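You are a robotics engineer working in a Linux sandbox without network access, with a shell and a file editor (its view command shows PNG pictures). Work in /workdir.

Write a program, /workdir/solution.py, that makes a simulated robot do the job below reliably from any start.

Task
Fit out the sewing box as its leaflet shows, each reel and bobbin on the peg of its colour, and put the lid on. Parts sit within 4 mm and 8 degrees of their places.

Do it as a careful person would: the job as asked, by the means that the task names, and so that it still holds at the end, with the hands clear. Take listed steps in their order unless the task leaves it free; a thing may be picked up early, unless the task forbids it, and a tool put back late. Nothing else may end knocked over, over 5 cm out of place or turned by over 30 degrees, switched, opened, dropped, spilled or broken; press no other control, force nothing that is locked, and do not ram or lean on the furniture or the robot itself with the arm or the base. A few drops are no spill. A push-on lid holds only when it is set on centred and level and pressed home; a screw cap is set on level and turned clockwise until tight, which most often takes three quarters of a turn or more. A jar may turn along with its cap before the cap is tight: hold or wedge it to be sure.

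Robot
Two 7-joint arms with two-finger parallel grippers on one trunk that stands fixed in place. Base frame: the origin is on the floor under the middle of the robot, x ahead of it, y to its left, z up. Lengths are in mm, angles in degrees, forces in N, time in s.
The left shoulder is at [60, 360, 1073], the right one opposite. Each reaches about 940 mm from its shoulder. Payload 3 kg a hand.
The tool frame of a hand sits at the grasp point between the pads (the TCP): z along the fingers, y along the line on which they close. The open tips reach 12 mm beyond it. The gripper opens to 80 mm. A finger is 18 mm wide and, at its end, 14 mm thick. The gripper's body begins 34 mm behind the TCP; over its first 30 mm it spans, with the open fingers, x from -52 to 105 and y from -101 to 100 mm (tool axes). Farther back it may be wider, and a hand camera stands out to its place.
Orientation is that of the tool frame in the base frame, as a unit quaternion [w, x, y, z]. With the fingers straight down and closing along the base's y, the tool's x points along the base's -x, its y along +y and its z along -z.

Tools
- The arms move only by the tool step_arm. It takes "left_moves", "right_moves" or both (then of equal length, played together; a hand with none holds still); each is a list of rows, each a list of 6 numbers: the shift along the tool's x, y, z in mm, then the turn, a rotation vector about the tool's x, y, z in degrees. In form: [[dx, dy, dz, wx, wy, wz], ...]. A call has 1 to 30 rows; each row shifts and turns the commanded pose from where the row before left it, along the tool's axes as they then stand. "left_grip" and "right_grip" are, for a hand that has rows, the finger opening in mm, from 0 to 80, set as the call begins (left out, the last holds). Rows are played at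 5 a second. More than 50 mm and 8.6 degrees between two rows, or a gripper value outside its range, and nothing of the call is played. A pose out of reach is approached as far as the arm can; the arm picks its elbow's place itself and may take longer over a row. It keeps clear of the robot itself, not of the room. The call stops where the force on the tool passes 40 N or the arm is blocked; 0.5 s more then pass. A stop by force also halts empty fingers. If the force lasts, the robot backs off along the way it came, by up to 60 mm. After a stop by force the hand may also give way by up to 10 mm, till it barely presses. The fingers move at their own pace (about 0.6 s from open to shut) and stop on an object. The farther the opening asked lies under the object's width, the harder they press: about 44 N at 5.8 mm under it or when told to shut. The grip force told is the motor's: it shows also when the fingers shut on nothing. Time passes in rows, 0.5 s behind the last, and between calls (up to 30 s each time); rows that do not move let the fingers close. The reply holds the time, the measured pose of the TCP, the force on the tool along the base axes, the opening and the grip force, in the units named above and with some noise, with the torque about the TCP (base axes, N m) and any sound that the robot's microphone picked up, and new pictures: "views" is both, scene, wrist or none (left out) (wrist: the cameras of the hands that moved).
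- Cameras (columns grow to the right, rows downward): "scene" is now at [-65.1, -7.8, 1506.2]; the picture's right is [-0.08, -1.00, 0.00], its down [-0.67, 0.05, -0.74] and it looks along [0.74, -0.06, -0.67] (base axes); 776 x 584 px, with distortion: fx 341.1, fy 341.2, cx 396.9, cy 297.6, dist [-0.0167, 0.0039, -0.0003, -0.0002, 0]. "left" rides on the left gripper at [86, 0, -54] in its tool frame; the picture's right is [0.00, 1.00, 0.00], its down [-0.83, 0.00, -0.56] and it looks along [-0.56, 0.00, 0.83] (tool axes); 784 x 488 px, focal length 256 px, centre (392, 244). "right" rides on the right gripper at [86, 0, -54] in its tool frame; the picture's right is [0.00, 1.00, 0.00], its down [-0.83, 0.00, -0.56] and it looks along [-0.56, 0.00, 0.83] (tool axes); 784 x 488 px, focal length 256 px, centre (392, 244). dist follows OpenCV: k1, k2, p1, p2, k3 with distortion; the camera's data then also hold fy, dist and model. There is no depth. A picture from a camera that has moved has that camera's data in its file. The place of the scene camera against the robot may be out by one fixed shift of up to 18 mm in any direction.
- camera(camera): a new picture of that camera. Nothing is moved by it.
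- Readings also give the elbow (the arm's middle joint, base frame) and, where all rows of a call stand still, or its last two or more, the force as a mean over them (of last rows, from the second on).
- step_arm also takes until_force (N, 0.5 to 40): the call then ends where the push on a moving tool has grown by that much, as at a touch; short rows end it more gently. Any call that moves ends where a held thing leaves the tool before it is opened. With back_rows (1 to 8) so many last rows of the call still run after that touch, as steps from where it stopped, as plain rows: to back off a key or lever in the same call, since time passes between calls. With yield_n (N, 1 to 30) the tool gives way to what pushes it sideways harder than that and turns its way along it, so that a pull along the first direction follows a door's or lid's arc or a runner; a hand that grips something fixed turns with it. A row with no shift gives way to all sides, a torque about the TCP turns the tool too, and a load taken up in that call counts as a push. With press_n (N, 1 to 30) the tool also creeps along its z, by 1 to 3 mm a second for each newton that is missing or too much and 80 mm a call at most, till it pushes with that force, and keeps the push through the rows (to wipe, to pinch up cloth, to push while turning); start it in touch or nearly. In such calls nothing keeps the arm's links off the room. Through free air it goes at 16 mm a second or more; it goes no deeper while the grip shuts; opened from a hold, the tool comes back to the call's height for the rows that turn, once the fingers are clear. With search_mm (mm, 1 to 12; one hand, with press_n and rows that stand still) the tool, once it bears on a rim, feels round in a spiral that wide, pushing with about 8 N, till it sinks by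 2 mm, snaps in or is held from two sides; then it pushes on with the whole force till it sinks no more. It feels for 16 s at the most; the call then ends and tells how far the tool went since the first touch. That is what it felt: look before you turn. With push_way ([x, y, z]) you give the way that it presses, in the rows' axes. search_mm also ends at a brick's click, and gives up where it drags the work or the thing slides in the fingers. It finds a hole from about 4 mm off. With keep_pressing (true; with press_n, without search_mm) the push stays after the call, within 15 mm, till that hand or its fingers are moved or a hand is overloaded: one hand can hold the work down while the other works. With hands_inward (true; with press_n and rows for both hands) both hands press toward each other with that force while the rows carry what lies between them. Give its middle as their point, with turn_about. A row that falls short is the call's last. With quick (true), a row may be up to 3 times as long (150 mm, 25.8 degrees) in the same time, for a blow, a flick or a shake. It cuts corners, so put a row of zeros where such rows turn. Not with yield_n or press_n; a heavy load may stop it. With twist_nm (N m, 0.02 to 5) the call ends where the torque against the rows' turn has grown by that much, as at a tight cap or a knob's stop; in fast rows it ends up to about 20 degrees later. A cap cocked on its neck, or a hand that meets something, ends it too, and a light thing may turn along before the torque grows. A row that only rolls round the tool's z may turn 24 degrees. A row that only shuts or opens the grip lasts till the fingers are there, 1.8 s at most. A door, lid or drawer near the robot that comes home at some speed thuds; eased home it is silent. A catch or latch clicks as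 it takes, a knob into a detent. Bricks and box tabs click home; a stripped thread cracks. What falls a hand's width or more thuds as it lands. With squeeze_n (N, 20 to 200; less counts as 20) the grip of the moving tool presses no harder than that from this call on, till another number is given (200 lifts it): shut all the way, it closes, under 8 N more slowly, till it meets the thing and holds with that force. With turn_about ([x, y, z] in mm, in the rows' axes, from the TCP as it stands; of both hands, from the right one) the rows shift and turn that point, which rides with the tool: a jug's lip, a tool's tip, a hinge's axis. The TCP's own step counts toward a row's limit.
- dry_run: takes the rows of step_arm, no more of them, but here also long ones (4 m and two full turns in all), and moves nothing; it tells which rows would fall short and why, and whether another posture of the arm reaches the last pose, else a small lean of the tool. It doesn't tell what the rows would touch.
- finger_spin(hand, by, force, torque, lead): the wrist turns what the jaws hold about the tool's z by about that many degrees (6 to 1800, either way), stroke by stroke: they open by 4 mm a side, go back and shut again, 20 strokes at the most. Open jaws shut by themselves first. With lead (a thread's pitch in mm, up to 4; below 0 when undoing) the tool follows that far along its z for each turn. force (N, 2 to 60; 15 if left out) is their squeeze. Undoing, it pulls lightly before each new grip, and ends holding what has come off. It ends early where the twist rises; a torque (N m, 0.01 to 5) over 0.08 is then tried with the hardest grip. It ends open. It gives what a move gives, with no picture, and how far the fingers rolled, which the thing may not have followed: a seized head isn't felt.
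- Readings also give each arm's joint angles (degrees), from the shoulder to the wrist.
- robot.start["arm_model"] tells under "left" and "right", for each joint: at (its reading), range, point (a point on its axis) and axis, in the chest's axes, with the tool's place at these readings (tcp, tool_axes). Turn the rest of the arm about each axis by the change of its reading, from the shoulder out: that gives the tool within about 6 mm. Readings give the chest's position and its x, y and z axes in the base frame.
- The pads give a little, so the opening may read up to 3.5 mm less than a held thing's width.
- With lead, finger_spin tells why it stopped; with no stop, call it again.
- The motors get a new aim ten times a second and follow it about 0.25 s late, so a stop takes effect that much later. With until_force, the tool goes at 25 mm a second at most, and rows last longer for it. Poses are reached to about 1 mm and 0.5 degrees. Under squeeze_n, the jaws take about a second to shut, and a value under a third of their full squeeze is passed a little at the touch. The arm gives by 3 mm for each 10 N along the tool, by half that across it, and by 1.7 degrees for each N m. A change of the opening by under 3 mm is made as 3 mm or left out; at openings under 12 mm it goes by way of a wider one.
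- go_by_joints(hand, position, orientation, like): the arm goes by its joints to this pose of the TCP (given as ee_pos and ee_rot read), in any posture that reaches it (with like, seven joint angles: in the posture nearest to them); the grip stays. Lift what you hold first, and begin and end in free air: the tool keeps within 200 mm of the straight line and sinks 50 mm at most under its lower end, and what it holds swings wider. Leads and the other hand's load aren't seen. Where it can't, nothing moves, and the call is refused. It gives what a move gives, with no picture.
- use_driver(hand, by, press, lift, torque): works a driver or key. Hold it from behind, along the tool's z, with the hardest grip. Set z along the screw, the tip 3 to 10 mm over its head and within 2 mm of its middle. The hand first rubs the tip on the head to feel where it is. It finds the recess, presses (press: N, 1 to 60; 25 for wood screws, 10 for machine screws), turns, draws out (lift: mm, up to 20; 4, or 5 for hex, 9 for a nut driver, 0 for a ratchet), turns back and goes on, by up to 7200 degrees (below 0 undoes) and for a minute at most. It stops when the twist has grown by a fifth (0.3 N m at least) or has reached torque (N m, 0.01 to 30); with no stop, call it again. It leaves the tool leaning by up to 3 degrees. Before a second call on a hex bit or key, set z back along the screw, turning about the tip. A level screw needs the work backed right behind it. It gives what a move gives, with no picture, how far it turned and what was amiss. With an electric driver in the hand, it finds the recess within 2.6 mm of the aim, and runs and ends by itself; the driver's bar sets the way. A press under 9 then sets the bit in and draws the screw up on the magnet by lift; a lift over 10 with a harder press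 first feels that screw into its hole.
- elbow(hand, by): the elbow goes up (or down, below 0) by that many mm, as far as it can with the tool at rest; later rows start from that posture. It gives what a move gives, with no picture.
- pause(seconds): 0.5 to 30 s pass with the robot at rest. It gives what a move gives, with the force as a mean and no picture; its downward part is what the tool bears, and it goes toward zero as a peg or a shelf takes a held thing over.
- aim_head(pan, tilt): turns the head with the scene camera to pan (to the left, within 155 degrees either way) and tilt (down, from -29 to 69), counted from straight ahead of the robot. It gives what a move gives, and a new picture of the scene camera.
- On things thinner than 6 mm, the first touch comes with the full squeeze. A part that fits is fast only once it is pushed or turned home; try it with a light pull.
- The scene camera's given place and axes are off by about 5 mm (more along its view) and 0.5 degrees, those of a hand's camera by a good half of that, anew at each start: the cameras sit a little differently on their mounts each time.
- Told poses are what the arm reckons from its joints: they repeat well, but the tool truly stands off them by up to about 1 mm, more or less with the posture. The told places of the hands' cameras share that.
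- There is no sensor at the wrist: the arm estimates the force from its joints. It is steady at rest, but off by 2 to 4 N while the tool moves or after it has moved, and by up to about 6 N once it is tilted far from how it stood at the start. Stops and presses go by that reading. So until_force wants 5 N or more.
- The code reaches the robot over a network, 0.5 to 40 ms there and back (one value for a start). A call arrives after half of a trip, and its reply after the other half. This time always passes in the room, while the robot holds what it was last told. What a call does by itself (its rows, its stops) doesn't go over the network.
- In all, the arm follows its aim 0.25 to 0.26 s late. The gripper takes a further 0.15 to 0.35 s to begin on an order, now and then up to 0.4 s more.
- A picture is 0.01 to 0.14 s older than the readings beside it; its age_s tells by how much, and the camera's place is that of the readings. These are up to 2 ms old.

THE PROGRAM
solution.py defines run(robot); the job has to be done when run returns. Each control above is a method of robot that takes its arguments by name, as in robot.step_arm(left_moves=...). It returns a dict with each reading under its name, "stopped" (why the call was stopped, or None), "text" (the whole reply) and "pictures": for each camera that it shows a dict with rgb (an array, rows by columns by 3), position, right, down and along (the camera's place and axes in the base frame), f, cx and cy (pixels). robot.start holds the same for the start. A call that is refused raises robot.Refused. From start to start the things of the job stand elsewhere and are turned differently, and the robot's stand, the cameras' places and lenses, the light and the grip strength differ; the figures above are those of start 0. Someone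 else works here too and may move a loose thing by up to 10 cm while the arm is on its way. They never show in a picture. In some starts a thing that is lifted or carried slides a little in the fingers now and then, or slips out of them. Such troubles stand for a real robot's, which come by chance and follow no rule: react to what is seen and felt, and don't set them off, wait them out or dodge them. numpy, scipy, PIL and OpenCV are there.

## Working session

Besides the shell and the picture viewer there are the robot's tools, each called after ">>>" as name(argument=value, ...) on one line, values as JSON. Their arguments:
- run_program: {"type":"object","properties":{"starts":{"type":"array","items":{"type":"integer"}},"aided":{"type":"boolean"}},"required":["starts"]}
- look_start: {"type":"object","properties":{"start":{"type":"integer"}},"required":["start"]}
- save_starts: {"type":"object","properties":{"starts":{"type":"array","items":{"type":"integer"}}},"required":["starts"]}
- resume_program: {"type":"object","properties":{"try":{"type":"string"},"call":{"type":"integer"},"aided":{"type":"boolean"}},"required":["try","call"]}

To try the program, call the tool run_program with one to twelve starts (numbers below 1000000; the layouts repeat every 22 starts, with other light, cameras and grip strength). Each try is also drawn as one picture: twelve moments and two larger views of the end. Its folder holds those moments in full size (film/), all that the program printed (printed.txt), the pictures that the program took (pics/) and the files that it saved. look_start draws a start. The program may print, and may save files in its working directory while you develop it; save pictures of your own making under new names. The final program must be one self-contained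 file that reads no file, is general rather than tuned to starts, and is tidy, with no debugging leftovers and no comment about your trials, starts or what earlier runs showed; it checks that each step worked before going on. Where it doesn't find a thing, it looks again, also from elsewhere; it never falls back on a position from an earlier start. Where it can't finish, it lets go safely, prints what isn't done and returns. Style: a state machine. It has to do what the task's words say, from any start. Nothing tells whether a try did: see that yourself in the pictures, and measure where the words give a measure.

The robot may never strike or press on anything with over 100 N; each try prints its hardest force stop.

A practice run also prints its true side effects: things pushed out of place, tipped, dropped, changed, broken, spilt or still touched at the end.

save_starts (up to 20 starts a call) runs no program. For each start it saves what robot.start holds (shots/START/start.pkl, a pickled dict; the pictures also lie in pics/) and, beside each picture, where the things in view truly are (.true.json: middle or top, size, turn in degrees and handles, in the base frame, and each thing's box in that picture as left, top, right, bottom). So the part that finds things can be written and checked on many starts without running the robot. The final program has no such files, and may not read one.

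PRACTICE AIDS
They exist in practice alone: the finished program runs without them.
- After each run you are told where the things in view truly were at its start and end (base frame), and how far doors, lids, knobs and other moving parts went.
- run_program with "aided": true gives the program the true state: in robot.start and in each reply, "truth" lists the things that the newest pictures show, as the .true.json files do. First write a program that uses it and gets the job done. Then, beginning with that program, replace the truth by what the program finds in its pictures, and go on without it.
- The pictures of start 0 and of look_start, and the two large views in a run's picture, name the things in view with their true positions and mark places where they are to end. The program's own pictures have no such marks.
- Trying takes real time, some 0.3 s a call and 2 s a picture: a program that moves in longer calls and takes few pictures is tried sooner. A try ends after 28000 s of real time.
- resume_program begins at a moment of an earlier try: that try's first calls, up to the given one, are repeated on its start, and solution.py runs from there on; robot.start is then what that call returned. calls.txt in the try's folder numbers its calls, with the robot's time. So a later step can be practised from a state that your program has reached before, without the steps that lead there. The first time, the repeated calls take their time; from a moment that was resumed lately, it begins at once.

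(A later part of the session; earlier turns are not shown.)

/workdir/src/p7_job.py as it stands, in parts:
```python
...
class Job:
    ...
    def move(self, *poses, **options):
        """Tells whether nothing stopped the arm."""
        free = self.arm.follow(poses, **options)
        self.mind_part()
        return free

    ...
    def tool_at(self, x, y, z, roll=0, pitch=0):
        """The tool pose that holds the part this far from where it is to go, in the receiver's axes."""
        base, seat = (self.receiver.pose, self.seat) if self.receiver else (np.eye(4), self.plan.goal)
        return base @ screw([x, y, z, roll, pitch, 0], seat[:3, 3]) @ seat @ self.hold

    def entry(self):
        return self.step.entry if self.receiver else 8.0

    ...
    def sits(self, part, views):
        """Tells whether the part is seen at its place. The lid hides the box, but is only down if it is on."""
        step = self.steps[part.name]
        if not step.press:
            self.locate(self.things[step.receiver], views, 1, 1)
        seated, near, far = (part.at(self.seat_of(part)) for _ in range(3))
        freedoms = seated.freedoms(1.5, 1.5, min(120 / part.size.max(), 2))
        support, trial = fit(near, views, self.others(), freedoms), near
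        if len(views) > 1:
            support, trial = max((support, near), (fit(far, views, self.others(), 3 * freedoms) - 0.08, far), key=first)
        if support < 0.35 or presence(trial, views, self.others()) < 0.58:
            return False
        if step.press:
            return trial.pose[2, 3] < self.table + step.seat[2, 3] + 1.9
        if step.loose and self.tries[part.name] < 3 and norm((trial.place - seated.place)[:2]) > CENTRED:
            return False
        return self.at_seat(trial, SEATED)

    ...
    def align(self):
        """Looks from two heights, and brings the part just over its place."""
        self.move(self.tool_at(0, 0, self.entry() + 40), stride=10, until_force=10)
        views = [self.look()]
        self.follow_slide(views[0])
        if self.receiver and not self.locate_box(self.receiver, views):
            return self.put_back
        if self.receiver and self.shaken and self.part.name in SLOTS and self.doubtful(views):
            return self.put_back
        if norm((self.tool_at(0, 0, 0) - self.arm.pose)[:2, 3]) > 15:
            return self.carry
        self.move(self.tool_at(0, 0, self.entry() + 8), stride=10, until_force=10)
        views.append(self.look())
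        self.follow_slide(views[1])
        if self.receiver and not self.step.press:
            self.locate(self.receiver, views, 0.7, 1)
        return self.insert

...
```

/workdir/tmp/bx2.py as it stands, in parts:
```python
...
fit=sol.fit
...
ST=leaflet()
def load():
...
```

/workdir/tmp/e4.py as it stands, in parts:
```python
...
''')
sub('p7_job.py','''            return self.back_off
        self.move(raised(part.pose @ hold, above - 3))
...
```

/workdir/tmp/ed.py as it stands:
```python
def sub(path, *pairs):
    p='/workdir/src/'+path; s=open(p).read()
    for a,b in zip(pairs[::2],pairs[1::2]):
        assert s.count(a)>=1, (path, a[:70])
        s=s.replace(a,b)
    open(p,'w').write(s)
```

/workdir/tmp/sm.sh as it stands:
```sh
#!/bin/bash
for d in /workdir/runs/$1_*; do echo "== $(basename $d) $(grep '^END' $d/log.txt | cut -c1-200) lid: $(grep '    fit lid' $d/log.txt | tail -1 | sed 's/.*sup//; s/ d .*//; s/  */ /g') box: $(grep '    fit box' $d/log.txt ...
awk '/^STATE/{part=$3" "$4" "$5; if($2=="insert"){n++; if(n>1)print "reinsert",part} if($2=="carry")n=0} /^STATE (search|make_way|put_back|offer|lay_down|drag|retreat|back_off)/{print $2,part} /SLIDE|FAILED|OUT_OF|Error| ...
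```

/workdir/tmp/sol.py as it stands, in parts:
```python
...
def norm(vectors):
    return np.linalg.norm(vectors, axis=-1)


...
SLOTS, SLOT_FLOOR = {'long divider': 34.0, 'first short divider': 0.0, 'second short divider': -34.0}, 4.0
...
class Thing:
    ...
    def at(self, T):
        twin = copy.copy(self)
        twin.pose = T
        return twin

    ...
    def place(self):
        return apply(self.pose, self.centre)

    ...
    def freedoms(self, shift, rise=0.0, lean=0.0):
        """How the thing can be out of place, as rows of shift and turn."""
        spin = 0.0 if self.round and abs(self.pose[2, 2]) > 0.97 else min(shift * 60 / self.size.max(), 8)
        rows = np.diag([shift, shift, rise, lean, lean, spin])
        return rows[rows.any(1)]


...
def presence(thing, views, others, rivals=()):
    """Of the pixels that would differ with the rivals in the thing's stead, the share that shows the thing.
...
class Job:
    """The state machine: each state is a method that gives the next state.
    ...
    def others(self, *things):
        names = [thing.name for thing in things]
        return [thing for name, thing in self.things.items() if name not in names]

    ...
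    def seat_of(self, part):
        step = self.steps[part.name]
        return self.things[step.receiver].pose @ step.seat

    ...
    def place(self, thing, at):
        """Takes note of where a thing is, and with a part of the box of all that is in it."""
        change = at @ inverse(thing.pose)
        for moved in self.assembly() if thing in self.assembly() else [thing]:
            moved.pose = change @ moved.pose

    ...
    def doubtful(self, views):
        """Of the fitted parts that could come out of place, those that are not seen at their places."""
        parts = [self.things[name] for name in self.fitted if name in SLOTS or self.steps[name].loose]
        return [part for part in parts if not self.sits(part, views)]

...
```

>>> run_program(starts=[99,82,83], aided=true)

```text
start 99: the program ran to its end; ended at 295 s after 130 calls; force stops 0; side effects: none; picture: runs/043_start99/film.png
truly, at the start (base frame, mm): long divider middle [681.0, 267.0, 755.0], turned -103.0 degrees; short divider middle [615.0, 283.0, 755.0], turned -103.0 degrees; short divider middle [648.0, 275.0, 755.0], turned -103.0 degrees; peg rack middle [638.0, 23.0, 773.0], turned -83.0 degrees; cotton reel middle [703.0, -289.0, 758.0], turned 110.0 degrees; plastic bobbin middle [594.0, -259.0, 746.0], turned 105.0 degrees; cotton reel middle [659.0, -146.0, 758.0], turned 92.0 degrees; plastic bobbin middle [729.0, -429.0, 746.0], turned 79.0 degrees; cotton reel middle [719.0, -384.0, 758.0], turned 117.0 degrees; plastic bobbin middle [613.0, -214.0, 746.0], turned 124.0 degrees; cotton reel middle [583.0, -170.0, 758.0], turned 93.0 degrees; plastic bobbin middle [706.0, -338.0, 746.0], turned 54.0 degrees; brass thimble middle [689.0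, -228.0, 751.0], turned 66.0 degrees; needle case middle [807.0, -371.0, 768.0], turned 57.0 degrees; felt pincushion middle [869.0, -320.0, 758.0], turned -78.0 degrees; round tape measure middle [797.0, -207.0, 750.0], turned -98.0 degrees
truly, at the end (base frame, mm): long divider middle [766.0, -6.0, 759.0], turned -95.0 degrees; short divider middle [730.0, -41.0, 759.0], turned -5.0 degrees; short divider middle [737.0, 35.0, 759.0], turned -5.0 degrees; peg rack middle [638.0, 23.0, 773.0], turned -83.0 degrees; cotton reel middle [703.0, -289.0, 758.0], turned 110.0 degrees; plastic bobbin middle [594.0, -259.0, 746.0], turned 105.0 degrees; cotton reel middle [659.0, -146.0, 758.0], turned 92.0 degrees; plastic bobbin middle [729.0, -429.0, 746.0], turned 79.0 degrees; cotton reel middle [719.0, -384.0, 758.0], turned 117.0 degrees; plastic bobbin middle [613.0, -214.0, 746.0], turned 124.0 degrees; cotton reel middle [583.0, -170.0, 758.0], turned 93.0 degrees; plastic bobbin middle [706.0, -338.0, 746.0], turned 54.0 degrees; brass thimble middle [689.0, -228.0, 751.0], turned 66.0 degrees; needle case middle [807.0, -371.0, 768.0], turned 57.0 degrees; felt pincushion middle [869.0, -320.0, 758.0], turned -78.0 degrees; round tape measure middle [797.0, -207.0, 750.0], turned -98.0 degrees

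start 82: the program ran to its end; ended at 418 s after 187 calls; force stops 0; side effects: none; picture: runs/043_start82/film.png
truly, at the start (base frame, mm): long divider middle [667.0, 286.0, 755.0], turned -80.0 degrees; short divider middle [600.0, 274.0, 755.0], turned -80.0 degrees; short divider middle [634.0, 280.0, 755.0], turned -80.0 degrees; peg rack middle [612.0, -6.0, 773.0], turned -98.0 degrees; cotton reel middle [735.0, -290.0, 758.0], turned 75.0 degrees; plastic bobbin middle [641.0, -256.0, 746.0], turned 111.0 degrees; cotton reel middle [679.0, -85.0, 758.0], turned 112.0 degrees; plastic bobbin middle [631.0, -345.0, 746.0], turned 77.0 degrees; cotton reel middle [716.0, -368.0, 758.0], turned 60.0 degrees; plastic bobbin middle [739.0, -168.0, 746.0], turned 101.0 degrees; cotton reel middle [683.0, -213.0, 758.0], turned 103.0 degrees; plastic bobbin middle [764.0, -336.0, 746.0], turned 107.0 degrees; brass thimble middle [696.0, -162.0, 751.0], turned 126.0 degrees; needle case middle [836.0, -285.0, 768.0], turned 73.0 degrees; felt pincushion middle [852.0, -344.0, 758.0], turned -95.0 degrees; round tape measure middle [812.0, -221.0, 750.0], turned -81.0 degrees
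truly, at the end (base frame, mm): long divider middle [786.0, -5.0, 759.0], turned -83.0 degrees; short divider middle [747.0, -46.0, 764.0], turned 2.0 degrees; short divider middle [749.0, 29.0, 759.0], turned 7.0 degrees; peg rack middle [612.0, -6.0, 773.0], turned -98.0 degrees; cotton reel middle [735.0, -290.0, 758.0], turned 75.0 degrees; plastic bobbin middle [641.0, -256.0, 746.0], turned 111.0 degrees; cotton reel middle [633.0, -169.0, 758.0], turned 170.0 degrees; plastic bobbin middle [631.0, -345.0, 746.0], turned 77.0 degrees; cotton reel middle [716.0, -368.0, 758.0], turned 60.0 degrees; plastic bobbin middle [642.0, 150.0, 746.0], turned 30.0 degrees; cotton reel middle [683.0, -213.0, 758.0], turned 103.0 degrees; plastic bobbin middle [764.0, -336.0, 746.0], turned 107.0 degrees; brass thimble middle [696.0, -162.0, 751.0], turned 126.0 degrees; needle case middle [836.0, -285.0, 768.0], turned 73.0 degrees; felt pincushion middle [852.0, -344.0, 758.0], turned -95.0 degrees; round tape measure middle [812.0, -221.0, 750.0], turned -81.0 degrees

start 83: the program ran to its end; ended at 351 s after 155 calls; force stops 0; side effects: none; picture: runs/043_start83/film.png
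truly, at the start (base frame, mm): long divider middle [702.0, 255.0, 755.0], turned -73.0 degrees; short divider middle [636.0, 235.0, 755.0], turned -73.0 degrees; short divider middle [669.0, 245.0, 755.0], turned -73.0 degrees; peg rack middle [646.0, -40.0, 773.0], turned -104.0 degrees; cotton reel middle [702.0, -282.0, 758.0], turned 98.0 degrees; plastic bobbin middle [590.0, -222.0, 746.0], turned 109.0 degrees; cotton reel middle [749.0, -160.0, 758.0], turned 90.0 degrees; plastic bobbin middle [764.0, -423.0, 746.0], turned 60.0 degrees; cotton reel middle [585.0, -277.0, 758.0], turned 58.0 degrees; plastic bobbin middle [630.0, -212.0, 746.0], turned 78.0 degrees; cotton reel middle [720.0, -208.0, 758.0], turned 99.0 degrees; plastic bobbin middle [640.0, -354.0, 746.0], turned 68.0 degrees; brass thimble middle [681.0, -200.0, 751.0], turned 98.0 degrees; needle case middle [726.0, -327.0, 768.0], turned 93.0 degrees; felt pincushion middle [873.0, -319.0, 758.0], turned -131.0 degrees; round tape measure middle [786.0, -225.0, 750.0], turned -91.0 degrees
truly, at the end (base frame, mm): long divider middle [797.0, -7.0, 759.0], turned -84.0 degrees; short divider middle [756.0, -46.0, 764.0], turned 1.0 degrees; short divider middle [760.0, 28.0, 759.0], turned 6.0 degrees; peg rack middle [646.0, -40.0, 773.0], turned -104.0 degrees; cotton reel middle [702.0, -282.0, 758.0], turned 98.0 degrees; plastic bobbin middle [590.0, -222.0, 746.0], turned 109.0 degrees; cotton reel middle [623.0, 111.0, 758.0], turned 100.0 degrees; plastic bobbin middle [764.0, -423.0, 746.0], turned 60.0 degrees; cotton reel middle [585.0, -277.0, 758.0], turned 58.0 degrees; plastic bobbin middle [630.0, -212.0, 746.0], turned 78.0 degrees; cotton reel middle [720.0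, -208.0, 758.0], turned 99.0 degrees; plastic bobbin middle [640.0, -354.0, 746.0], turned 68.0 degrees; brass thimble middle [681.0, -200.0, 751.0], turned 98.0 degrees; needle case middle [726.0, -327.0, 768.0], turned 93.0 degrees; felt pincushion middle [873.0, -319.0, 758.0], turned -131.0 degrees; round tape measure middle [786.0, -225.0, 750.0], turned -91.0 degrees
```

```bash
cd /workdir/runs; for s in 82 83; do echo == $s; sed -n '/STAGED hook/,$p' 043_start$s/log.txt | grep -v "TRUTH" | awk '/fit box/{n++; if(n%5!=1)next} {print}' | grep -v "^  #.*views" | cut -c1-150 | tail -62; done
```

```text
== 82
STATE align yellow reel
  #146 r 2 {'until_force': 10} t320 [631.9, -169.6, 816.4] F [1.6, 1.7, -0.6] o 23.6  
  #148 r 5 {'until_force': 10} t323 [632.1, -169.6, 784.7] F [2.0, 1.6, -0.1] o 23.6  
STATE insert yellow reel
  #150 r 2 {'until_force': 10} t326 [632.3, -169.5, 779.4] F [1.2, 1.2, 1.1] o 23.6  
  #151 r 10 {'until_force': 8} t329 [632.0, -168.9, 769.4] F [2.0, 1.5, 1.3] o 23.6  
  #152 r 2 {'until_force': 8} t330 [632.0, -169.5, 769.4] F [2.1, 2.3, 2.3] o 23.6  
STATE release yellow reel
  #153 r 6 {'right_grip': 34.0} t332 [632.1, -169.6, 768.4] F [1.8, 0.9, 0.3] o 33.7  
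  #154 r 7  t334 [632.8, -169.2, 798.2] F [1.1, 0.8, -2.3] o 33.7  
  #155 r 3 {'right_grip': 80.0} t335 [633.4, -169.0, 843.1] F [0.4, 2.9, 0.1] o 79.7  
STATE check yellow reel
    fit yellow reel [156] sup 0.78 at [ 633.05 -168.52  740.32] d [0.31 1.02 0.  ] [ 0. -0.  0.]
STATE choose yellow reel
STATE draw_box yellow reel
  #157 r 15 {'right_grip': 30.0} t340 [724.9, -8.9, 850.7] F [1.4, 0.1, -0.6] o 29.8  
    fit box [158] sup 0.94 at [769.09  -6.9  741.12] d [-0.14 -0.23  0.95] [0.   0.   0.04]
  #159 r 4 {'until_force': 8} t344 [724.5, -8.4, 781.1] F [-0.2, 0.5, -1.8] o 29.8  
  #160 r 5 {'until_force': 20} t346 [709.5, -8.8, 781.8] F [3.3, 1.2, 0.9] o 29.8  
  #161 r 2  t347 [713.6, -8.9, 781.3] F [-0.5, 1.2, -0.9] o 29.8  
  #162 r 5  t348 [713.4, -9.3, 861.1] F [0.8, 1.4, 0.0] o 29.8  
    fit box [163] sup 0.93 at [764.62  -6.52 740.9 ] d [0.53 0.38 0.73] [0.   0.   0.02]
STATE choose yellow reel
STATE make_way second short divider
STATE approach green bobbin
    plan right cost 0.6 fall 0.0 pick [130.   0.] 627 place [60.  0.] 696 hold [ 0.  0. 14.] open 30 lean 0>0>0 roll 0.00 0.00 to [642.74 150.46 740.3
  #164 r 30 {'right_grip': 30.0} t366 [738.0, -167.1, 834.3] F [0.4, 0.8, -0.3] o 29.8  
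    fit green bobbin [165] sup 0.98 at [ 738.85 -168.3   741.66] d [ 0.74 -2.17  0.  ] [ 0.  0. -0.]
  #166 r 4 {'until_force': 10} t371 [738.1, -168.7, 769.6] F [-0.3, 0.6, 0.2] o 29.8  
    fit green bobbin [165, 167] sup 0.98 at [ 738.64 -167.92  740.64] d [-0.21  0.38 -1.03] [0. 0. 0.]
  #168 r 2  t372 [738.5, -168.4, 765.8] F [-0.5, 0.4, -0.6] o 29.8  
STATE descend green bobbin
  #169 r 5 {'until_force': 8} t374 [738.7, -168.2, 753.9] F [0.7, 1.8, -0.1] o 29.8  
STATE grasp green bobbin
  #170 r 6 {'squeeze_n': 200, 'right_grip': 0.0} t376 [738.7, -168.4, 754.1] F [0.4, 1.2, -0.6] o 19.0  
    fit green bobbin [171] sup 0.85 at [ 738.61 -168.31  740.64] d [ 0.12 -0.26 -0.  ] [0. 0. 0.]
    fit green bobbin [171] sup 0.81 at [ 738.68 -168.29  740.49] d [ 0.07  0.01 -0.14] [-0.04 -0.07 -0.  ]
STATE carry green bobbin
  #172 r 5  t378 [738.6, -168.7, 768.8] F [0.0, 1.7, -1.4] o 19.0  
  #173 r 4  t380 [738.6, -168.3, 806.8] F [1.3, 1.0, -0.8] o 19.0  
  #174 r 21  t385 [642.6, 150.3, 801.6] F [0.1, 2.0, -0.3] o 19.0  
STATE align green bobbin
  #175 r 2 {'until_force': 10} t386 [642.6, 150.4, 801.5] F [0.3, 1.8, 0.1] o 19.0  
  #177 r 5 {'until_force': 10} t388 [642.4, 150.6, 770.1] F [0.9, 1.5, -0.2] o 19.0  
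STATE insert green bobbin
  #179 r 2 {'until_force': 10} t390 [642.3, 150.5, 764.4] F [0.8, 0.3, 0.9] o 19.0  
  #180 r 10 {'until_force': 8} t392 [642.6, 150.5, 754.0] F [0.6, 0.8, 0.3] o 19.0  
  #181 r 2 {'until_force': 8} t394 [642.6, 150.5, 754.0] F [0.8, 0.9, 0.5] o 19.0  
STATE release green bobbin
  #182 r 6 {'right_grip': 30.0} t395 [642.7, 150.5, 754.1] F [0.0, 1.1, 0.1] o 29.9  
  #183 r 8  t398 [642.6, 150.3, 784.2] F [1.0, 2.2, -0.6] o 29.9  
  #184 r 3 {'right_grip': 80.0} t399 [642.5, 150.2, 828.5] F [0.9, 1.5, -0.2] o 80.1  
STATE check green bobbin
    fit green bobbin [185] sup 0.98 at [642.91 150.92 740.39] d [0.17 0.46 0.  ] [0. 0. 0.]
STATE choose green bobbin
STATE make_way second short divider
FAILED second short divider no grip takes the second short divider to its place
STATE choose second short divider
STATE finish second short divider
  #186 r 30 {'right_grip': 80.0} t417 [651.7, -410.3, 1014.9] F [-0.3, 1.0, -1.4] o 80.1  
  #187 r 2 {'right_grip': 80.0} t418 [652.1, -429.7, 1021.1] F [0.9, 2.2, -1.1] o 80.1  
END 2 {'draw': 3, 'second short divider': 4}
== 83
  #112 l 8  t238 [744.7, -45.8, 804.5] F [1.0, -0.8, 0.1] o 14.9  
  #113 l 3 {'left_grip': 80.0} t239 [744.4, -45.6, 847.2] F [-0.4, 0.6, -0.7] o 79.8  
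STATE check second short divider
STATE search_again second short divider
  #114 l 8 {'left_grip': 80.0} t241 [729.5, 24.6, 898.9] F [0.5, 0.2, -0.3] o 79.8  
  #116 l 7 {'left_grip': 80.0} t244 [754.0, -26.4, 898.8] F [0.7, -0.3, -0.4] o 79.8  
  #118 l 8 {'left_grip': 80.0} t247 [706.8, -99.2, 899.5] F [0.3, -1.2, 1.5] o 79.8  
    fit box [117, 115, 119] sup 0.86 at [772.57  -7.21 740.53] d [-0.97  0.07  0.  ] [ 0.   0.  -0.3]
    fit rack [117, 115, 119] sup 0.85 at [645.32 -40.1  739.82] d [0.06 0.09 0.  ] [0.   0.   0.01]
    fit yellow reel [119, 117, 115] sup 0.83 at [ 748.52 -160.13  740.97] d [-0.94 -0.48  0.  ] [0. 0. 0.]
    fit box [117, 115, 119] sup 0.86 at [772.75  -7.17 740.21] d [ 0.18  0.03 -0.32] [ 0.    0.   -0.02]
    fit second short divider [117, 115, 119] sup 0.62 at [753.78 -47.2  749.88] d [ 0.04 -1.48  1.67] [-0.68  0.04 -0.83]
    fit second short divider [117, 115, 119] sup 0.80 at [757.27 -46.76 753.6 ] d [ 3.54 -1.05  5.39] [-1.37 -6.33  0.05]
    hunt second short divider 3 [798.4 -67.5 761.7] -173 lean 52 0.82 3s
  #120 l 6 {'left_grip': 80.0} t254 [722.2, -76.5, 855.1] F [0.6, -0.4, 1.3] o 79.8  
  #122 l 14 {'left_grip': 80.0} t259 [739.7, -49.8, 855.4] F [0.0, -1.7, -1.0] o 79.8  
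  #124 l 15 {'left_grip': 80.0} t263 [764.2, -7.9, 855.2] F [-0.3, -1.6, 0.9] o 79.8  
  #126 l 14 {'left_grip': 80.0} t267 [768.5, 0.2, 855.0] F [1.4, -0.2, -1.0] o 79.8  
  #128 l 13 {'left_grip': 80.0} t271 [749.4, -30.3, 855.3] F [0.4, 0.6, -0.3] o 79.8  
    hunt second short divider 5 [800.4 -64.9 760.1] -174 lean 15 0.84 6s
STATE choose second short divider
STATE make_way second short divider
STATE approach yellow reel
    plan right cost 0.1 fall 0.0 pick [ 70. -10.] 658 place [ 80. -10.] 680 hold [ 0.  0. 28.] open 34 lean 0>0>0 roll 0.00 0.00 to [622.55 110.27 740
  #130 l 30 {'left_grip': 80.0} t295 [660.3, 387.9, 1005.5] F [1.3, -0.8, -1.5] o 79.8  
  #131 l 4 {'left_grip': 80.0} t296 [651.2, 429.9, 1020.1] F [1.3, 0.8, -1.2] o 79.8  
  #132 r 0 {'hand': 'left', 'position': [650.0, 430.0, 1020.0], 'orientation': [0.0, 0.0, 1.0, 0.0], 'like': [0.0, 15.0, 0.0, 120.0, 0.0, 55.0, 0.0]} 
  #133 r 18 {'right_grip': 34.0} t301 [748.2, -160.4, 848.0] F [1.4, 0.7, -0.9] o 33.2  
    fit yellow reel [134] sup 0.81 at [ 748.91 -159.36  740.97] d [0.4  0.77 0.  ] [0. 0. 0.]
  #135 r 4 {'until_force': 10} t305 [748.8, -159.8, 792.7] F [0.4, 0.5, 0.4] o 33.2  
    fit yellow reel [134, 136] sup 0.83 at [ 748.76 -159.7   740.95] d [-0.15 -0.34 -0.01] [0. 0. 0.]
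  #137 r 2  t306 [749.0, -159.9, 790.0] F [0.8, 0.4, 0.5] o 33.2  
STATE descend yellow reel
  #138 r 9 {'until_force': 8} t309 [748.9, -159.4, 769.1] F [0.3, 0.4, 0.5] o 33.2  
STATE grasp yellow reel
  #139 r 6 {'squeeze_n': 200, 'right_grip': 0.0} t311 [748.9, -159.4, 769.1] F [0.4, 0.4, 0.5] o 24.6  
    fit yellow reel [140] sup 0.74 at [ 748.64 -160.04  740.95] d [-0.15 -0.33 -0.  ] [0. 0. 0.]
    fit yellow reel [140] sup 0.75 at [ 748.68 -160.04  741.05] d [ 0.05 -0.01  0.1 ] [ 0.36 -0.25  0.  ]
STATE carry yellow reel
  #141 r 5  t313 [748.6, -159.3, 783.6] F [1.3, -0.5, -1.1] o 24.6  
  #142 r 4  t315 [748.4, -158.6, 824.5] F [1.3, -0.6, -2.2] o 24.6  
  #143 r 18  t319 [622.2, 111.1, 815.8] F [2.7, 0.5, -1.8] o 24.6  
STATE align yellow reel
  #144 r 2 {'until_force': 10} t320 [622.4, 110.9, 816.0] F [2.6, 0.2, -1.9] o 24.6  
  #146 r 5 {'until_force': 10} t322 [623.2, 110.9, 784.5] F [1.0, 0.3, -1.9] o 24.6  
STATE insert yellow reel
  #148 r 2 {'until_force': 10} t324 [622.2, 110.9, 780.0] F [0.7, 0.3, -2.7] o 24.6  
  #149 r 10 {'until_force': 8} t327 [622.6, 110.9, 769.3] F [1.0, -0.4, -1.7] o 24.6  
  #150 r 2 {'until_force': 8} t328 [622.7, 111.0, 769.2] F [1.0, -0.7, 0.4] o 24.6  
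STATE release yellow reel
  #151 r 6 {'right_grip': 34.0} t330 [622.7, 111.0, 769.2] F [0.8, -0.2, -1.2] o 34.4  
  #152 r 8  t332 [622.7, 110.6, 799.1] F [0.2, 0.1, -2.3] o 34.4  
  #153 r 3 {'right_grip': 80.0} t333 [623.5, 110.9, 844.4] F [1.7, 0.4, -2.6] o 80.0  
STATE check yellow reel
    fit yellow reel [154] sup 0.73 at [622.88 111.22 740.68] d [0.33 0.95 0.  ] [-0.  0. -0.]
STATE choose yellow reel
STATE make_way second short divider
FAILED second short divider no grip takes the second short divider to its place
STATE choose second short divider
STATE finish second short divider
  #155 r 30 {'right_grip': 80.0} t351 [649.3, -430.5, 1020.0] F [1.3, 0.3, -0.3] o 80.0  
END 2 {'second short divider': 3}
```

```bash
cd /workdir/tmp; export OMP_NUM_THREADS=1 OPENBLAS_NUM_THREADS=1; cat > bx4.py <<'EOF'
from bx2 import *
job=Job.__new__(Job);job.steps=ST;job.tries=collections.Counter();n=0
for c in load():
    if c['state']!='align' or len(c['ks'])!=1 or c['name']!='box' or c['part'] not in('rack',*list(SLOTS)[1:]): continue
    vs=c['get']()
    job.things={n:t.at(t.pose) for n,t in c['things'].items()};job.fitted=c['fitted'];job.table=c['table'];job.levels=[];job.place(job.things['box'],c['after'])
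    o=[]
    for name in job.fitted:
        p=job.things[name];t=p.at(job.seat_of(p));s=fit(t,vs,job.others(),t.freedoms(1.5,1.5,min(120/p.size.max(),2)))
        o.append('%s %.2f %.2f %.1f'%(name[0],s,sol.presence(t,vs,job.others()),norm(t.place-p.at(job.seat_of(p)).place)))
    print(c['d'][-7:],c['part'][0],*o,[p.name for p in job.doubtful(vs)] or '',sep='|')
EOF
time python bx4.py | paste - - | cut -c1-220
```

```text
start70|f|l 0.87 0.98 0.9|	start70|f|l 0.75 0.97 1.3|
start70|f|l 0.97 0.97 0.9|	start70|s|l 0.86 0.96 1.0|f 0.97 0.96 1.0|
start76|f|l 0.96 0.92 0.4|	start76|s|l 0.92 0.60 1.0|f 0.95 0.67 0.3|
start76|r|l 0.99 0.91 0.8|f 0.94 0.60 0.7|s 1.00 0.93 0.6|	start78|f|l 0.99 0.96 0.9|
start78|f|l 0.98 0.95 0.7|	start78|f|l 0.98 0.95 0.8|
start78|f|l 0.98 0.96 0.9|	start78|f|l 0.99 0.97 0.8|
start79|f|l 0.96 0.95 0.9|	start79|s|l 0.98 0.92 0.7|f 1.00 0.77 0.2|
start79|r|l 0.99 0.89 0.6|f 0.90 0.56 0.3|s 1.00 0.95 0.7|['first short divider']	start77|f|l 0.96 0.97 0.5|
start77|s|l 0.94 0.84 0.9|f 0.99 0.89 0.6|	start77|r|l 1.00 0.93 0.6|f 0.91 0.71 0.6|s 0.99 0.91 0.5|
start81|f|l 0.95 0.71 1.4|	start81|s|l 0.93 0.64 1.1|f 0.99 0.64 0.5|
start81|r|l 1.00 0.89 0.6|f 0.93 0.66 0.4|s 1.00 0.94 0.3|	start82|f|l 0.98 0.96 0.3|
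start82|s|l 0.95 0.98 0.6|f 1.00 0.92 0.5|	start82|r|l 1.00 0.96 0.9|f 0.96 0.75 0.8|s 0.99 0.95 0.6|
start83|f|l 0.99 0.97 0.2|	start83|s|l 0.96 0.97 0.2|f 1.00 0.93 0.5|
start83|r|l 0.99 0.95 1.2|f 0.90 0.78 0.5|s 0.96 0.90 0.3|	start84|f|l 0.99 0.96 0.5|
start84|s|l 0.98 0.97 0.3|f 1.00 0.91 0.4|	start84|r|l 0.98 0.92 0.8|f 0.92 0.76 0.7|s 0.98 0.94 0.5|
start85|f|l 1.00 0.96 0.9|	start85|s|l 0.99 0.95 0.5|f 1.00 0.90 0.3|
start85|r|l 0.99 0.91 0.7|f 0.98 0.67 0.6|s 1.00 0.94 0.4|	start86|f|l 0.99 0.98 1.0|
start86|s|l 0.99 0.98 0.7|f 1.00 0.93 0.3|	start87|f|l 0.99 0.96 0.5|
start87|s|l 0.93 0.82 1.0|f 0.98 0.85 0.7|	start87|r|l 1.00 0.91 0.3|f 0.98 0.78 0.4|s 0.94 0.65 0.4|
start88|f|l 0.99 0.96 0.9|	start88|s|l 0.99 0.95 0.7|f 1.00 0.90 0.2|
start88|r|l 0.98 0.92 1.0|f 0.91 0.70 0.8|s 0.99 0.92 0.4|	start89|f|l 0.99 0.98 0.9|
start89|s|l 0.99 0.97 0.8|f 0.98 0.93 0.2|	start89|r|l 0.97 0.90 1.0|f 0.92 0.75 0.5|s 0.97 0.92 0.6|
start90|f|l 0.99 0.92 0.9|	start90|s|l 0.96 0.77 1.5|f 0.98 0.68 0.7|
start90|r|l 0.99 0.86 0.6|f 0.90 0.48 0.3|s 1.00 0.94 0.5|['first short divider']	start91|f|l 0.96 0.95 1.0|
start91|s|l 0.93 0.77 1.9|f 0.98 0.75 0.9|	start91|r|l 1.00 0.92 0.4|f 0.94 0.68 0.3|s 0.99 0.94 0.4|
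start99|f|l 0.98 0.97 0.6|	start99|s|l 0.98 0.94 0.5|f 1.00 0.88 0.1|
real	0m34.054s
user	0m32.:00s
sys	0m0.967s
```

```bash
cd /workdir/tmp; export OMP_NUM_THREADS=1 OPENBLAS_NUM_THREADS=1; cat > e5.py <<'EOF'
from ed import sub
sub('p7_job.py','''        if support < 0.35 or presence(trial, views, self.others()) < 0.58:
''','''        if support < 0.35 or support < 0.85 and presence(trial, views, self.others()) < 0.58:
''','''        if self.receiver and self.shaken and self.part.name in SLOTS and self.doubtful(views):
            return self.put_back
''','''        interlocking = self.receiver and self.part.name in (*SLOTS, 'rack')
        if interlocking and self.tries[self.part.name] < 4 and self.doubtful(views):
            self.shaken = True
            return self.put_back
''')
EOF
python e5.py; ./build.sh dev "last='second short divider',hook='first short divider',stop=420,told=0.3"; grep -n "def align" -A24 ../src/p7_job.py
```

```text
595:    def align(self):
596-        """Looks from two heights, and brings the part just over its place."""
597-        self.move(self.tool_at(0, 0, self.entry() + 40), stride=10, until_force=10)
598-        views = [self.look()]
599-        self.follow_slide(views[0])
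600-        if self.receiver and not self.locate_box(self.receiver, views):
601-            return self.put_back
602-        interlocking = self.receiver and self.part.name in (*SLOTS, 'rack')
603-        if interlocking and self.tries[self.part.name] < 4 and self.doubtful(views):
604-            self.shaken = True
605-            return self.put_back
606-        if norm((self.tool_at(0, 0, 0) - self.arm.pose)[:2, 3]) > 15:
607-            return self.carry
608-        self.move(self.tool_at(0, 0, self.entry() + 8), stride=10, until_force=10)
609-        views.append(self.look())
610-        self.follow_slide(views[1])
611-        if self.receiver and not self.step.press:
612-            self.locate(self.receiver, views, 0.7, 1)
613-        return self.insert
614-
615-    def insert(self):
616-        """Lowers the part by feel. Where it catches, aims again, each time a little to another side.
617-
618-        A part that jams when it is well in is let go, to settle: pulling it out might lift the box.
619-        """
```

```bash
cd /workdir/tmp; cat > e5.py <<'EOF'
from ed import sub
sub('p7_job.py','''        if norm((self.tool_at(0, 0, 0) - self.arm.pose)[:2, 3]) > 15:
            return self.carry
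        self.move(self.tool_at(0, 0, self.entry() + 8)''','''        self.move(self.tool_at(0, 0, self.entry() + 8)''',
'''        interlocking = self.receiver and''','''        if norm((self.tool_at(0, 0, 0) - self.arm.pose)[:2, 3]) > 15:
            return self.carry
        interlocking = self.receiver and''')
EOF
python e5.py; ./build.sh dev "last='second short divider',hook='first short divider',stop=420,told=0.3"; grep -n "def align" -A18 ../src/p7_job.py | tail -12
```

```text
602-        if norm((self.tool_at(0, 0, 0) - self.arm.pose)[:2, 3]) > 15:
603-            return self.carry
604-        interlocking = self.receiver and self.part.name in (*SLOTS, 'rack')
605-        if interlocking and self.tries[self.part.name] < 4 and self.doubtful(views):
606-            self.shaken = True
607-            return self.put_back
608-        self.move(self.tool_at(0, 0, self.entry() + 8), stride=10, until_force=10)
609-        views.append(self.look())
610-        self.follow_slide(views[1])
611-        if self.receiver and not self.step.press:
612-            self.locate(self.receiver, views, 0.7, 1)
613-        return self.insert
```

>>> run_program(starts=[82,83,85], aided=true)

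```text
start 82: the program ran to its end; ended at 729 s after 325 calls; force stops 0; side effects: none; picture: runs/044_start82/film.png
truly, at the start (base frame, mm): long divider middle [667.0, 286.0, 755.0], turned -80.0 degrees; short divider middle [600.0, 274.0, 755.0], turned -80.0 degrees; short divider middle [634.0, 280.0, 755.0], turned -80.0 degrees; peg rack middle [612.0, -6.0, 773.0], turned -98.0 degrees; cotton reel middle [735.0, -290.0, 758.0], turned 75.0 degrees; plastic bobbin middle [641.0, -256.0, 746.0], turned 111.0 degrees; cotton reel middle [679.0, -85.0, 758.0], turned 112.0 degrees; plastic bobbin middle [631.0, -345.0, 746.0], turned 77.0 degrees; cotton reel middle [716.0, -368.0, 758.0], turned 60.0 degrees; plastic bobbin middle [739.0, -168.0, 746.0], turned 101.0 degrees; cotton reel middle [683.0, -213.0, 758.0], turned 103.0 degrees; plastic bobbin middle [764.0, -336.0, 746.0], turned 107.0 degrees; brass thimble middle [696.0, -162.0, 751.0], turned 126.0 degrees; needle case middle [836.0, -285.0, 768.0], turned 73.0 degrees; felt pincushion middle [852.0, -344.0, 758.0], turned -95.0 degrees; round tape measure middle [812.0, -221.0, 750.0], turned -81.0 degrees
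truly, at the end (base frame, mm): long divider middle [772.0, -6.0, 759.0], turned -85.0 degrees; short divider middle [744.0, -47.0, 759.0], turned 5.0 degrees; short divider middle [736.0, 29.0, 759.0], turned 5.0 degrees; peg rack middle [612.0, -6.0, 773.0], turned -98.0 degrees; cotton reel middle [735.0, -290.0, 758.0], turned 75.0 degrees; plastic bobbin middle [641.0, -256.0, 746.0], turned 111.0 degrees; cotton reel middle [679.0, -85.0, 758.0], turned 112.0 degrees; plastic bobbin middle [631.0, -345.0, 746.0], turned 77.0 degrees; cotton reel middle [716.0, -368.0, 758.0], turned 60.0 degrees; plastic bobbin middle [739.0, -168.0, 746.0], turned 101.0 degrees; cotton reel middle [683.0, -213.0, 758.0], turned 103.0 degrees; plastic bobbin middle [764.0, -336.0, 746.0], turned 107.0 degrees; brass thimble middle [696.0, -162.0, 751.0], turned 126.0 degrees; needle case middle [836.0, -285.0, 768.0], turned 73.0 degrees; felt pincushion middle [852.0, -344.0, 758.0], turned -95.0 degrees; round tape measure middle [812.0, -221.0, 750.0], turned -81.0 degrees

start 83: the program ran to its end; ended at 762 s after 340 calls; force stops 0; side effects: none; picture: runs/044_start83/film.png
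truly, at the start (base frame, mm): long divider middle [702.0, 255.0, 755.0], turned -73.0 degrees; short divider middle [636.0, 235.0, 755.0], turned -73.0 degrees; short divider middle [669.0, 245.0, 755.0], turned -73.0 degrees; peg rack middle [646.0, -40.0, 773.0], turned -104.0 degrees; cotton reel middle [702.0, -282.0, 758.0], turned 98.0 degrees; plastic bobbin middle [590.0, -222.0, 746.0], turned 109.0 degrees; cotton reel middle [749.0, -160.0, 758.0], turned 90.0 degrees; plastic bobbin middle [764.0, -423.0, 746.0], turned 60.0 degrees; cotton reel middle [585.0, -277.0, 758.0], turned 58.0 degrees; plastic bobbin middle [630.0, -212.0, 746.0], turned 78.0 degrees; cotton reel middle [720.0, -208.0, 758.0], turned 99.0 degrees; plastic bobbin middle [640.0, -354.0, 746.0], turned 68.0 degrees; brass thimble middle [681.0, -200.0, 751.0], turned 98.0 degrees; needle case middle [726.0, -327.0, 768.0], turned 93.0 degrees; felt pincushion middle [873.0, -319.0, 758.0], turned -131.0 degrees; round tape measure middle [786.0, -225.0, 750.0], turned -91.0 degrees
truly, at the end (base frame, mm): long divider middle [790.0, -6.0, 759.0], turned 91.0 degrees; short divider middle [759.0, -45.0, 759.0], turned 2.0 degrees; short divider middle [757.0, 31.0, 759.0], turned 1.0 degrees; peg rack middle [646.0, -40.0, 773.0], turned -104.0 degrees; cotton reel middle [702.0, -282.0, 758.0], turned 98.0 degrees; plastic bobbin middle [590.0, -222.0, 746.0], turned 109.0 degrees; cotton reel middle [749.0, -160.0, 758.0], turned 90.0 degrees; plastic bobbin middle [764.0, -423.0, 746.0], turned 60.0 degrees; cotton reel middle [585.0, -277.0, 758.0], turned 58.0 degrees; plastic bobbin middle [630.0, -212.0, 746.0], turned 78.0 degrees; cotton reel middle [720.0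, -208.0, 758.0], turned 99.0 degrees; plastic bobbin middle [640.0, -354.0, 746.0], turned 68.0 degrees; brass thimble middle [681.0, -200.0, 751.0], turned 98.0 degrees; needle case middle [726.0, -327.0, 768.0], turned 93.0 degrees; felt pincushion middle [873.0, -319.0, 758.0], turned -131.0 degrees; round tape measure middle [786.0, -225.0, 750.0], turned -91.0 degrees

start 85: the program ran to its end; ended at 222 s after 106 calls; force stops 0; side effects: none; picture: runs/044_start85/film.png
truly, at the start (base frame, mm): long divider middle [657.0, 281.0, 755.0], turned -56.0 degrees; short divider middle [601.0, 243.0, 755.0], turned -56.0 degrees; short divider middle [629.0, 262.0, 755.0], turned -56.0 degrees; peg rack middle [632.0, 4.0, 773.0], turned -76.0 degrees; cotton reel middle [717.0, -289.0, 758.0], turned 87.0 degrees; plastic bobbin middle [584.0, -250.0, 746.0], turned 69.0 degrees; cotton reel middle [632.0, -146.0, 758.0], turned 97.0 degrees; plastic bobbin middle [582.0, -311.0, 746.0], turned 63.0 degrees; cotton reel middle [801.0, -386.0, 758.0], turned 129.0 degrees; plastic bobbin middle [586.0, -202.0, 746.0], turned 101.0 degrees; cotton reel middle [680.0, -203.0, 758.0], turned 62.0 degrees; plastic bobbin middle [633.0, -352.0, 746.0], turned 125.0 degrees; brass thimble middle [791.0, -304.0, 751.0], turned 105.0 degrees; needle case middle [731.0, -232.0, 768.0], turned 75.0 degrees; felt pincushion middle [878.0, -309.0, 758.0], turned -126.0 degrees; round tape measure middle [793.0, -216.0, 750.0], turned -54.0 degrees
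truly, at the end (base frame, mm): long divider middle [782.0, -13.0, 759.0], turned -93.0 degrees; short divider middle [748.0, -50.0, 759.0], turned -2.0 degrees; short divider middle [751.0, 27.0, 759.0], turned -3.0 degrees; peg rack middle [632.0, 4.0, 773.0], turned -76.0 degrees; cotton reel middle [717.0, -289.0, 758.0], turned 87.0 degrees; plastic bobbin middle [584.0, -250.0, 746.0], turned 69.0 degrees; cotton reel middle [632.0, -146.0, 758.0], turned 97.0 degrees; plastic bobbin middle [582.0, -311.0, 746.0], turned 63.0 degrees; cotton reel middle [801.0, -386.0, 758.0], turned 129.0 degrees; plastic bobbin middle [586.0, -202.0, 746.0], turned 101.0 degrees; cotton reel middle [680.0, -203.0, 758.0], turned 62.0 degrees; plastic bobbin middle [633.0, -352.0, 746.0], turned 125.0 degrees; brass thimble middle [791.0, -304.0, 751.0], turned 105.0 degrees; needle case middle [731.0, -232.0, 768.0], turned 75.0 degrees; felt pincushion middle [878.0, -309.0, 758.0], turned -126.0 degrees; round tape measure middle [793.0, -216.0, 750.0], turned -54.0 degrees
```

```bash
cd /workdir/tmp; ./sm.sh 044 40; for s in 82 83; do echo == $s; sed -n '/STAGED hook/,$p' ../runs/044_start$s/log.txt | grep "STATE \(review\|accept\|make_way\|put_back\|search\|approach\)\|hunt\|STOP\|plan " | cut -c1-170 ; done; ls ../runs/044_start82/pics | sort -n | tail -4
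```

```text
== 044_start82 END 3 {'draw': 2, 'long divider': 3, 'first short divider': 3, 'second short divider': 3} lid:  box:  0.88 at [758.12 -6.91 740.1 ]
first short divider STAGED hook 8.938875177751722 5.693827158633329 False;second short divider #99 l 22 t213 [621.7, 226.8, 800.6]  stopped in row 4 (left hand);back_off second short divider;search_again second short divider;put_back second short divider;make_way long divider ;first short divider #234 l 26 t506 [724.2, 46.4, 828.4]  stopped in row 22 (left hand);back_off first short divider;search_again first short divider;make_way first short divider;offer first short divider;
== 044_start83 END 3 {'long divider': 4, 'first short divider': 3, 'second short divider': 2, ('long divider', 'long divider'): 2} lid:  box:  0.88 at [777.09 -7.17 740.36]
first short divider STAGED hook 7.70541524393226 5.762056907414568 False;put_back second short divider;make_way long divider ;make_way long divider ;long divider SLIDE [0.83 -0.05 0.44 0.52 -0.05 0.55] 0.73 > 0.52;search_again long divider ;make_way long divider ;offer long divider ;reinsert long divider ;search_again first short divider;
== 044_start85 END 3 {} lid:  box:  0.86 at [768.7 -12.71 740.3 ]
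first short divider STAGED hook 8.732462043993726 -3.008210861684029 False;
== 82
STATE approach second short divider
    plan left cost 2.1 fall 0.0 pick [-80.08  10.  ] 460 place [ 0.65 10.  ] 694 hold [ 0.  0. 25.] open 15 lean 0>0>0 roll 0.00 0.00 to box
  #99 l 22  t213 [621.7, 226.8, 800.6] F [-2.2, -0.6, 1.0] o 0.0 STOP stopped in row 4 (left hand): the held thing left the tool;  
STATE search_again second short divider
    hunt second short divider 3 [607.8 254.5 761.5] 15 lean 0 0.87 2s
    hunt second short divider 5 [608.1 254.6 761.6] 15 lean 0 0.84 3s
STATE approach second short divider
    plan left cost 5.1 fall 0.0 pick [-74.88  10.  ] 471 place [ 4.77 10.  ] 698 hold [  0. -10.  22.] open 15 lean 0>0>0 roll 0.00 0.00 to box
STATE put_back second short divider
STATE review second short divider
    hunt long divider 5 [776.6  -6.4 769.5] -174 lean 6 0.94 7s
    hunt first short divider 5 [740.2  29.3 763. ] -85 lean 5 0.86 5s
STATE make_way long divider
STATE approach first short divider
    plan left cost 1.6 fall 0.0 pick [ 4.74 -0.01] 670 place [-45.  -5.] 547 hold [ 0.  0. 22.] open 15 lean 5>0>0 roll -0.03 0.00 to [632.49 150.58 740.07]
STATE approach long divider
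    plan left cost 2.3 fall 0.0 pick [-83.91  20.36] 686 place [-85.09  15.  ] 698 hold [ 0.  0. 22.] open 15 lean 6>0>0 roll 0.02 0.00 to box
STATE accept long divider
STATE review long divider
STATE approach first short divider
    plan left cost 0.6 fall 0.0 pick [-44.82  -5.  ] 548 place [-174.94   -5.  ] 660 hold [ 0.  0. 22.] open 15 lean 0>0>0 roll -0.00 0.00 to box
  #234 l 26  t506 [724.2, 46.4, 828.4] F [0.3, -0.4, -0.8] o 0.0 STOP stopped in row 22 (left hand): the held thing left the tool; 
STATE search_again first short divider
    hunt first short divider 3 [728.7  44.  775.9] 134 lean 90 0.89 3s
    hunt first short divider 5 [729.1  44.3 775.5] -51 lean 93 0.95 5s
STATE make_way first short divider
STATE approach first short divider
    plan right cost 7.1 fall 0.0 pick [42.85 -3.46] 679 place [ 12. 135.] 445 hold [-13.2 -35.   11. ] open 32 lean 93>0>93 roll 0.06 -1.00 to [597.84  30.13 989.  ]
STATE accept first short divider
STATE review first short divider
STATE approach second short divider
    plan left cost 1.2 fall 0.0 pick [-75.02  10.  ] 467 place [ 5.62 10.  ] 689 hold [ 0.  0. 22.] open 15 lean 0>0>0 roll 0.00 0.00 to box
STATE accept second short divider
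== 83
STATE approach second short divider
    plan left cost 2.7 fall 0.0 pick [-73.14   5.  ] 499 place [0.07 5.  ] 699 hold [ 0. 10. 25.] open 15 lean 0>0>0 roll 0.00 0.00 to box
STATE put_back second short divider
STATE review second short divider
    hunt long divider 5 [798.9 -17.5 759.3] 0 lean 180 0.89 6s
    hunt first short divider 5 [761.7  27.2 759.3] -84 lean 0 0.84 5s
STATE make_way long divider
STATE approach first short divider
    plan right cost 0.6 fall 0.0 pick [-174.14  -10.  ] 691 place [ 90. -10.] 669 hold [ 0.  0. 22.] open 15 lean 0>0>0 roll 0.00 0.00 to [612.53 110.35 740.31]
STATE make_way long divider
STATE approach long divider
    plan right cost 34.9 fall 0.0 pick [95.47 10.  ] 705 place [135.  10.] 687 hold [-0.  67.5 -4. ] open 15 lean 180>155>90 roll -0.00 0.42 to [ 685.79 -316.38  761.33]
STATE search_again long divider
    hunt long divider 3 [ 678.  -308.8  744.2] -135 lean 90 0.94 3s
    hunt long divider 5 [ 678.3 -308.9  743.1] -135 lean 90 0.96 5s
STATE make_way long divider
STATE approach long divider
    plan right cost 4.2 fall 0.0 pick [135.2  -0. ] 519 place [ 12. 135.] 445 hold [ 11.2 -40.   11. ] open 32 lean 90>0>90 roll -0.00 -1.00 to [659.65 -12.39 989.  ]
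  #221 l 11 {'until_force': 8} t496 [789.9, 22.8, 788.8] F [-0.1, -0.3, 0.5] o 4.2 STOP stopped in row 11 (left hand): the force on the tool changed 
STATE accept long divider
STATE review long divider
STATE approach first short divider
    plan left cost 0.7 fall 0.0 pick [-89.89 -10.  ] 543 place [-178.12  -10.  ] 663 hold [ 0.  0. 22.] open 15 lean 0>0>0 roll 0.00 0.00 to box
  #261 l 23 {'until_force': 8} t581 [758.4, 29.6, 783.7] F [-0.6, -0.9, 0.5] o 4.0 STOP stopped in row 23 (left hand): the force on the tool changed 
STATE search_again first short divider
    hunt first short divider 3 [759.   29.5 766. ] -88 lean 9 0.90 3s
    hunt first short divider 5 [759.1  30.  765.7] -88 lean 9 0.91 4s
STATE approach first short divider
    plan left cost 1.3 fall 0.0 pick [ 1.61 -1.06] 692 place [-178.11  -10.  ] 662 hold [ 0.  0. 22.] open 15 lean 9>0>0 roll -0.01 0.00 to box
STATE accept first short divider
STATE review first short divider
STATE approach second short divider
    plan left cost 2.4 fall 0.0 pick [-73.61  10.  ] 497 place [ 1.7 10. ] 700 hold [ 0.  0. 25.] open 15 lean 0>0>0 roll 0.00 0.00 to box
STATE accept second short divider
363_left.json
363_left.png
370_left.json
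370_left.png
```

```bash
cd /workdir/runs; for r in 021 022 023 024 025 026 027 028 029 030 031 032 033; do for d in ${r}_*; do [ -f $d/log.txt ] && echo "$d staged=$(grep -c 'STOP STAGED' $d/log.txt) natural=$(grep 'left the tool' $d/log.txt | grep -vc STAGED) $(grep '^FAILED' $d/log.txt | cut -c8-70 | tr '\n' ';') $(grep -c '^END' $d/log.txt)"; done; done | grep -v "staged=0 natural=0  1"
```

```text
021_start59 staged=5 natural=0 red reel not found: red reel;blue reel no grip takes the blue reel to its place; 0
021_start60 staged=13 natural=0 yellow reel no grip takes the yellow reel to its place;red bobbin not found: red bobbin;green bobbin no grip takes the green bobbin to its place;thimble no grip takes the thimble to its place;pincushion not found: pincushion;tape measure no grip takes the tape measure to its place;button tin no grip takes the button tin to its place;lid no grip takes the lid to its place; 1
021_start61 staged=8 natural=0 red bobbin not found: red bobbin;yellow bobbin no grip takes the yellow bobbin to its place;green bobbin not found: green bobbin; 0
021_start62 staged=13 natural=0 yellow reel no grip takes the yellow reel to its place;tape measure no grip takes the tape measure to its place;button tin the button tin would not go in;lid no grip takes the lid to its place; 1
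022_start63 staged=13 natural=0 green bobbin not found: green bobbin;blue bobbin no grip takes the blue bobbin to its place;lid not found: lid; 1
022_start64 staged=0 natural=0  0
022_start65 staged=14 natural=2  1
024_start1 staged=4 natural=0 first short divider no grip takes the first short divider to it;second short divider no grip takes the second short divider to ; 1
024_start12 staged=2 natural=0 first short divider the arm is hindered; 1
024_start19 staged=3 natural=1 second short divider the arm is hindered; 1
024_start6 staged=4 natural=0 second short divider no grip takes the second short divider to ; 1
025_start12 staged=2 natural=0 first short divider no grip takes the first short divider to it; 1
025_start19 staged=2 natural=0  1
025_start3 staged=2 natural=0  1
025_start8 staged=2 natural=0  1
026_start67 staged=0 natural=2 lid the lid would not go in; 1
026_start68 staged=0 natural=1  1
028_start70 staged=0 natural=0 long divider no grip takes the long divider to its place; 1
028_start71 staged=0 natural=1  1
030_start77 staged=0 natural=0 thimble the thimble would not go in; 1
030_start79 staged=0 natural=1  1
031_start81 staged=0 natural=3  1
031_start82 staged=0 natural=2  1
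032_start84 staged=0 natural=1  1
032_start87 staged=0 natural=1  1
033_start88 staged=0 natural=1  1
033_start91 staged=0 natural=1  1
```

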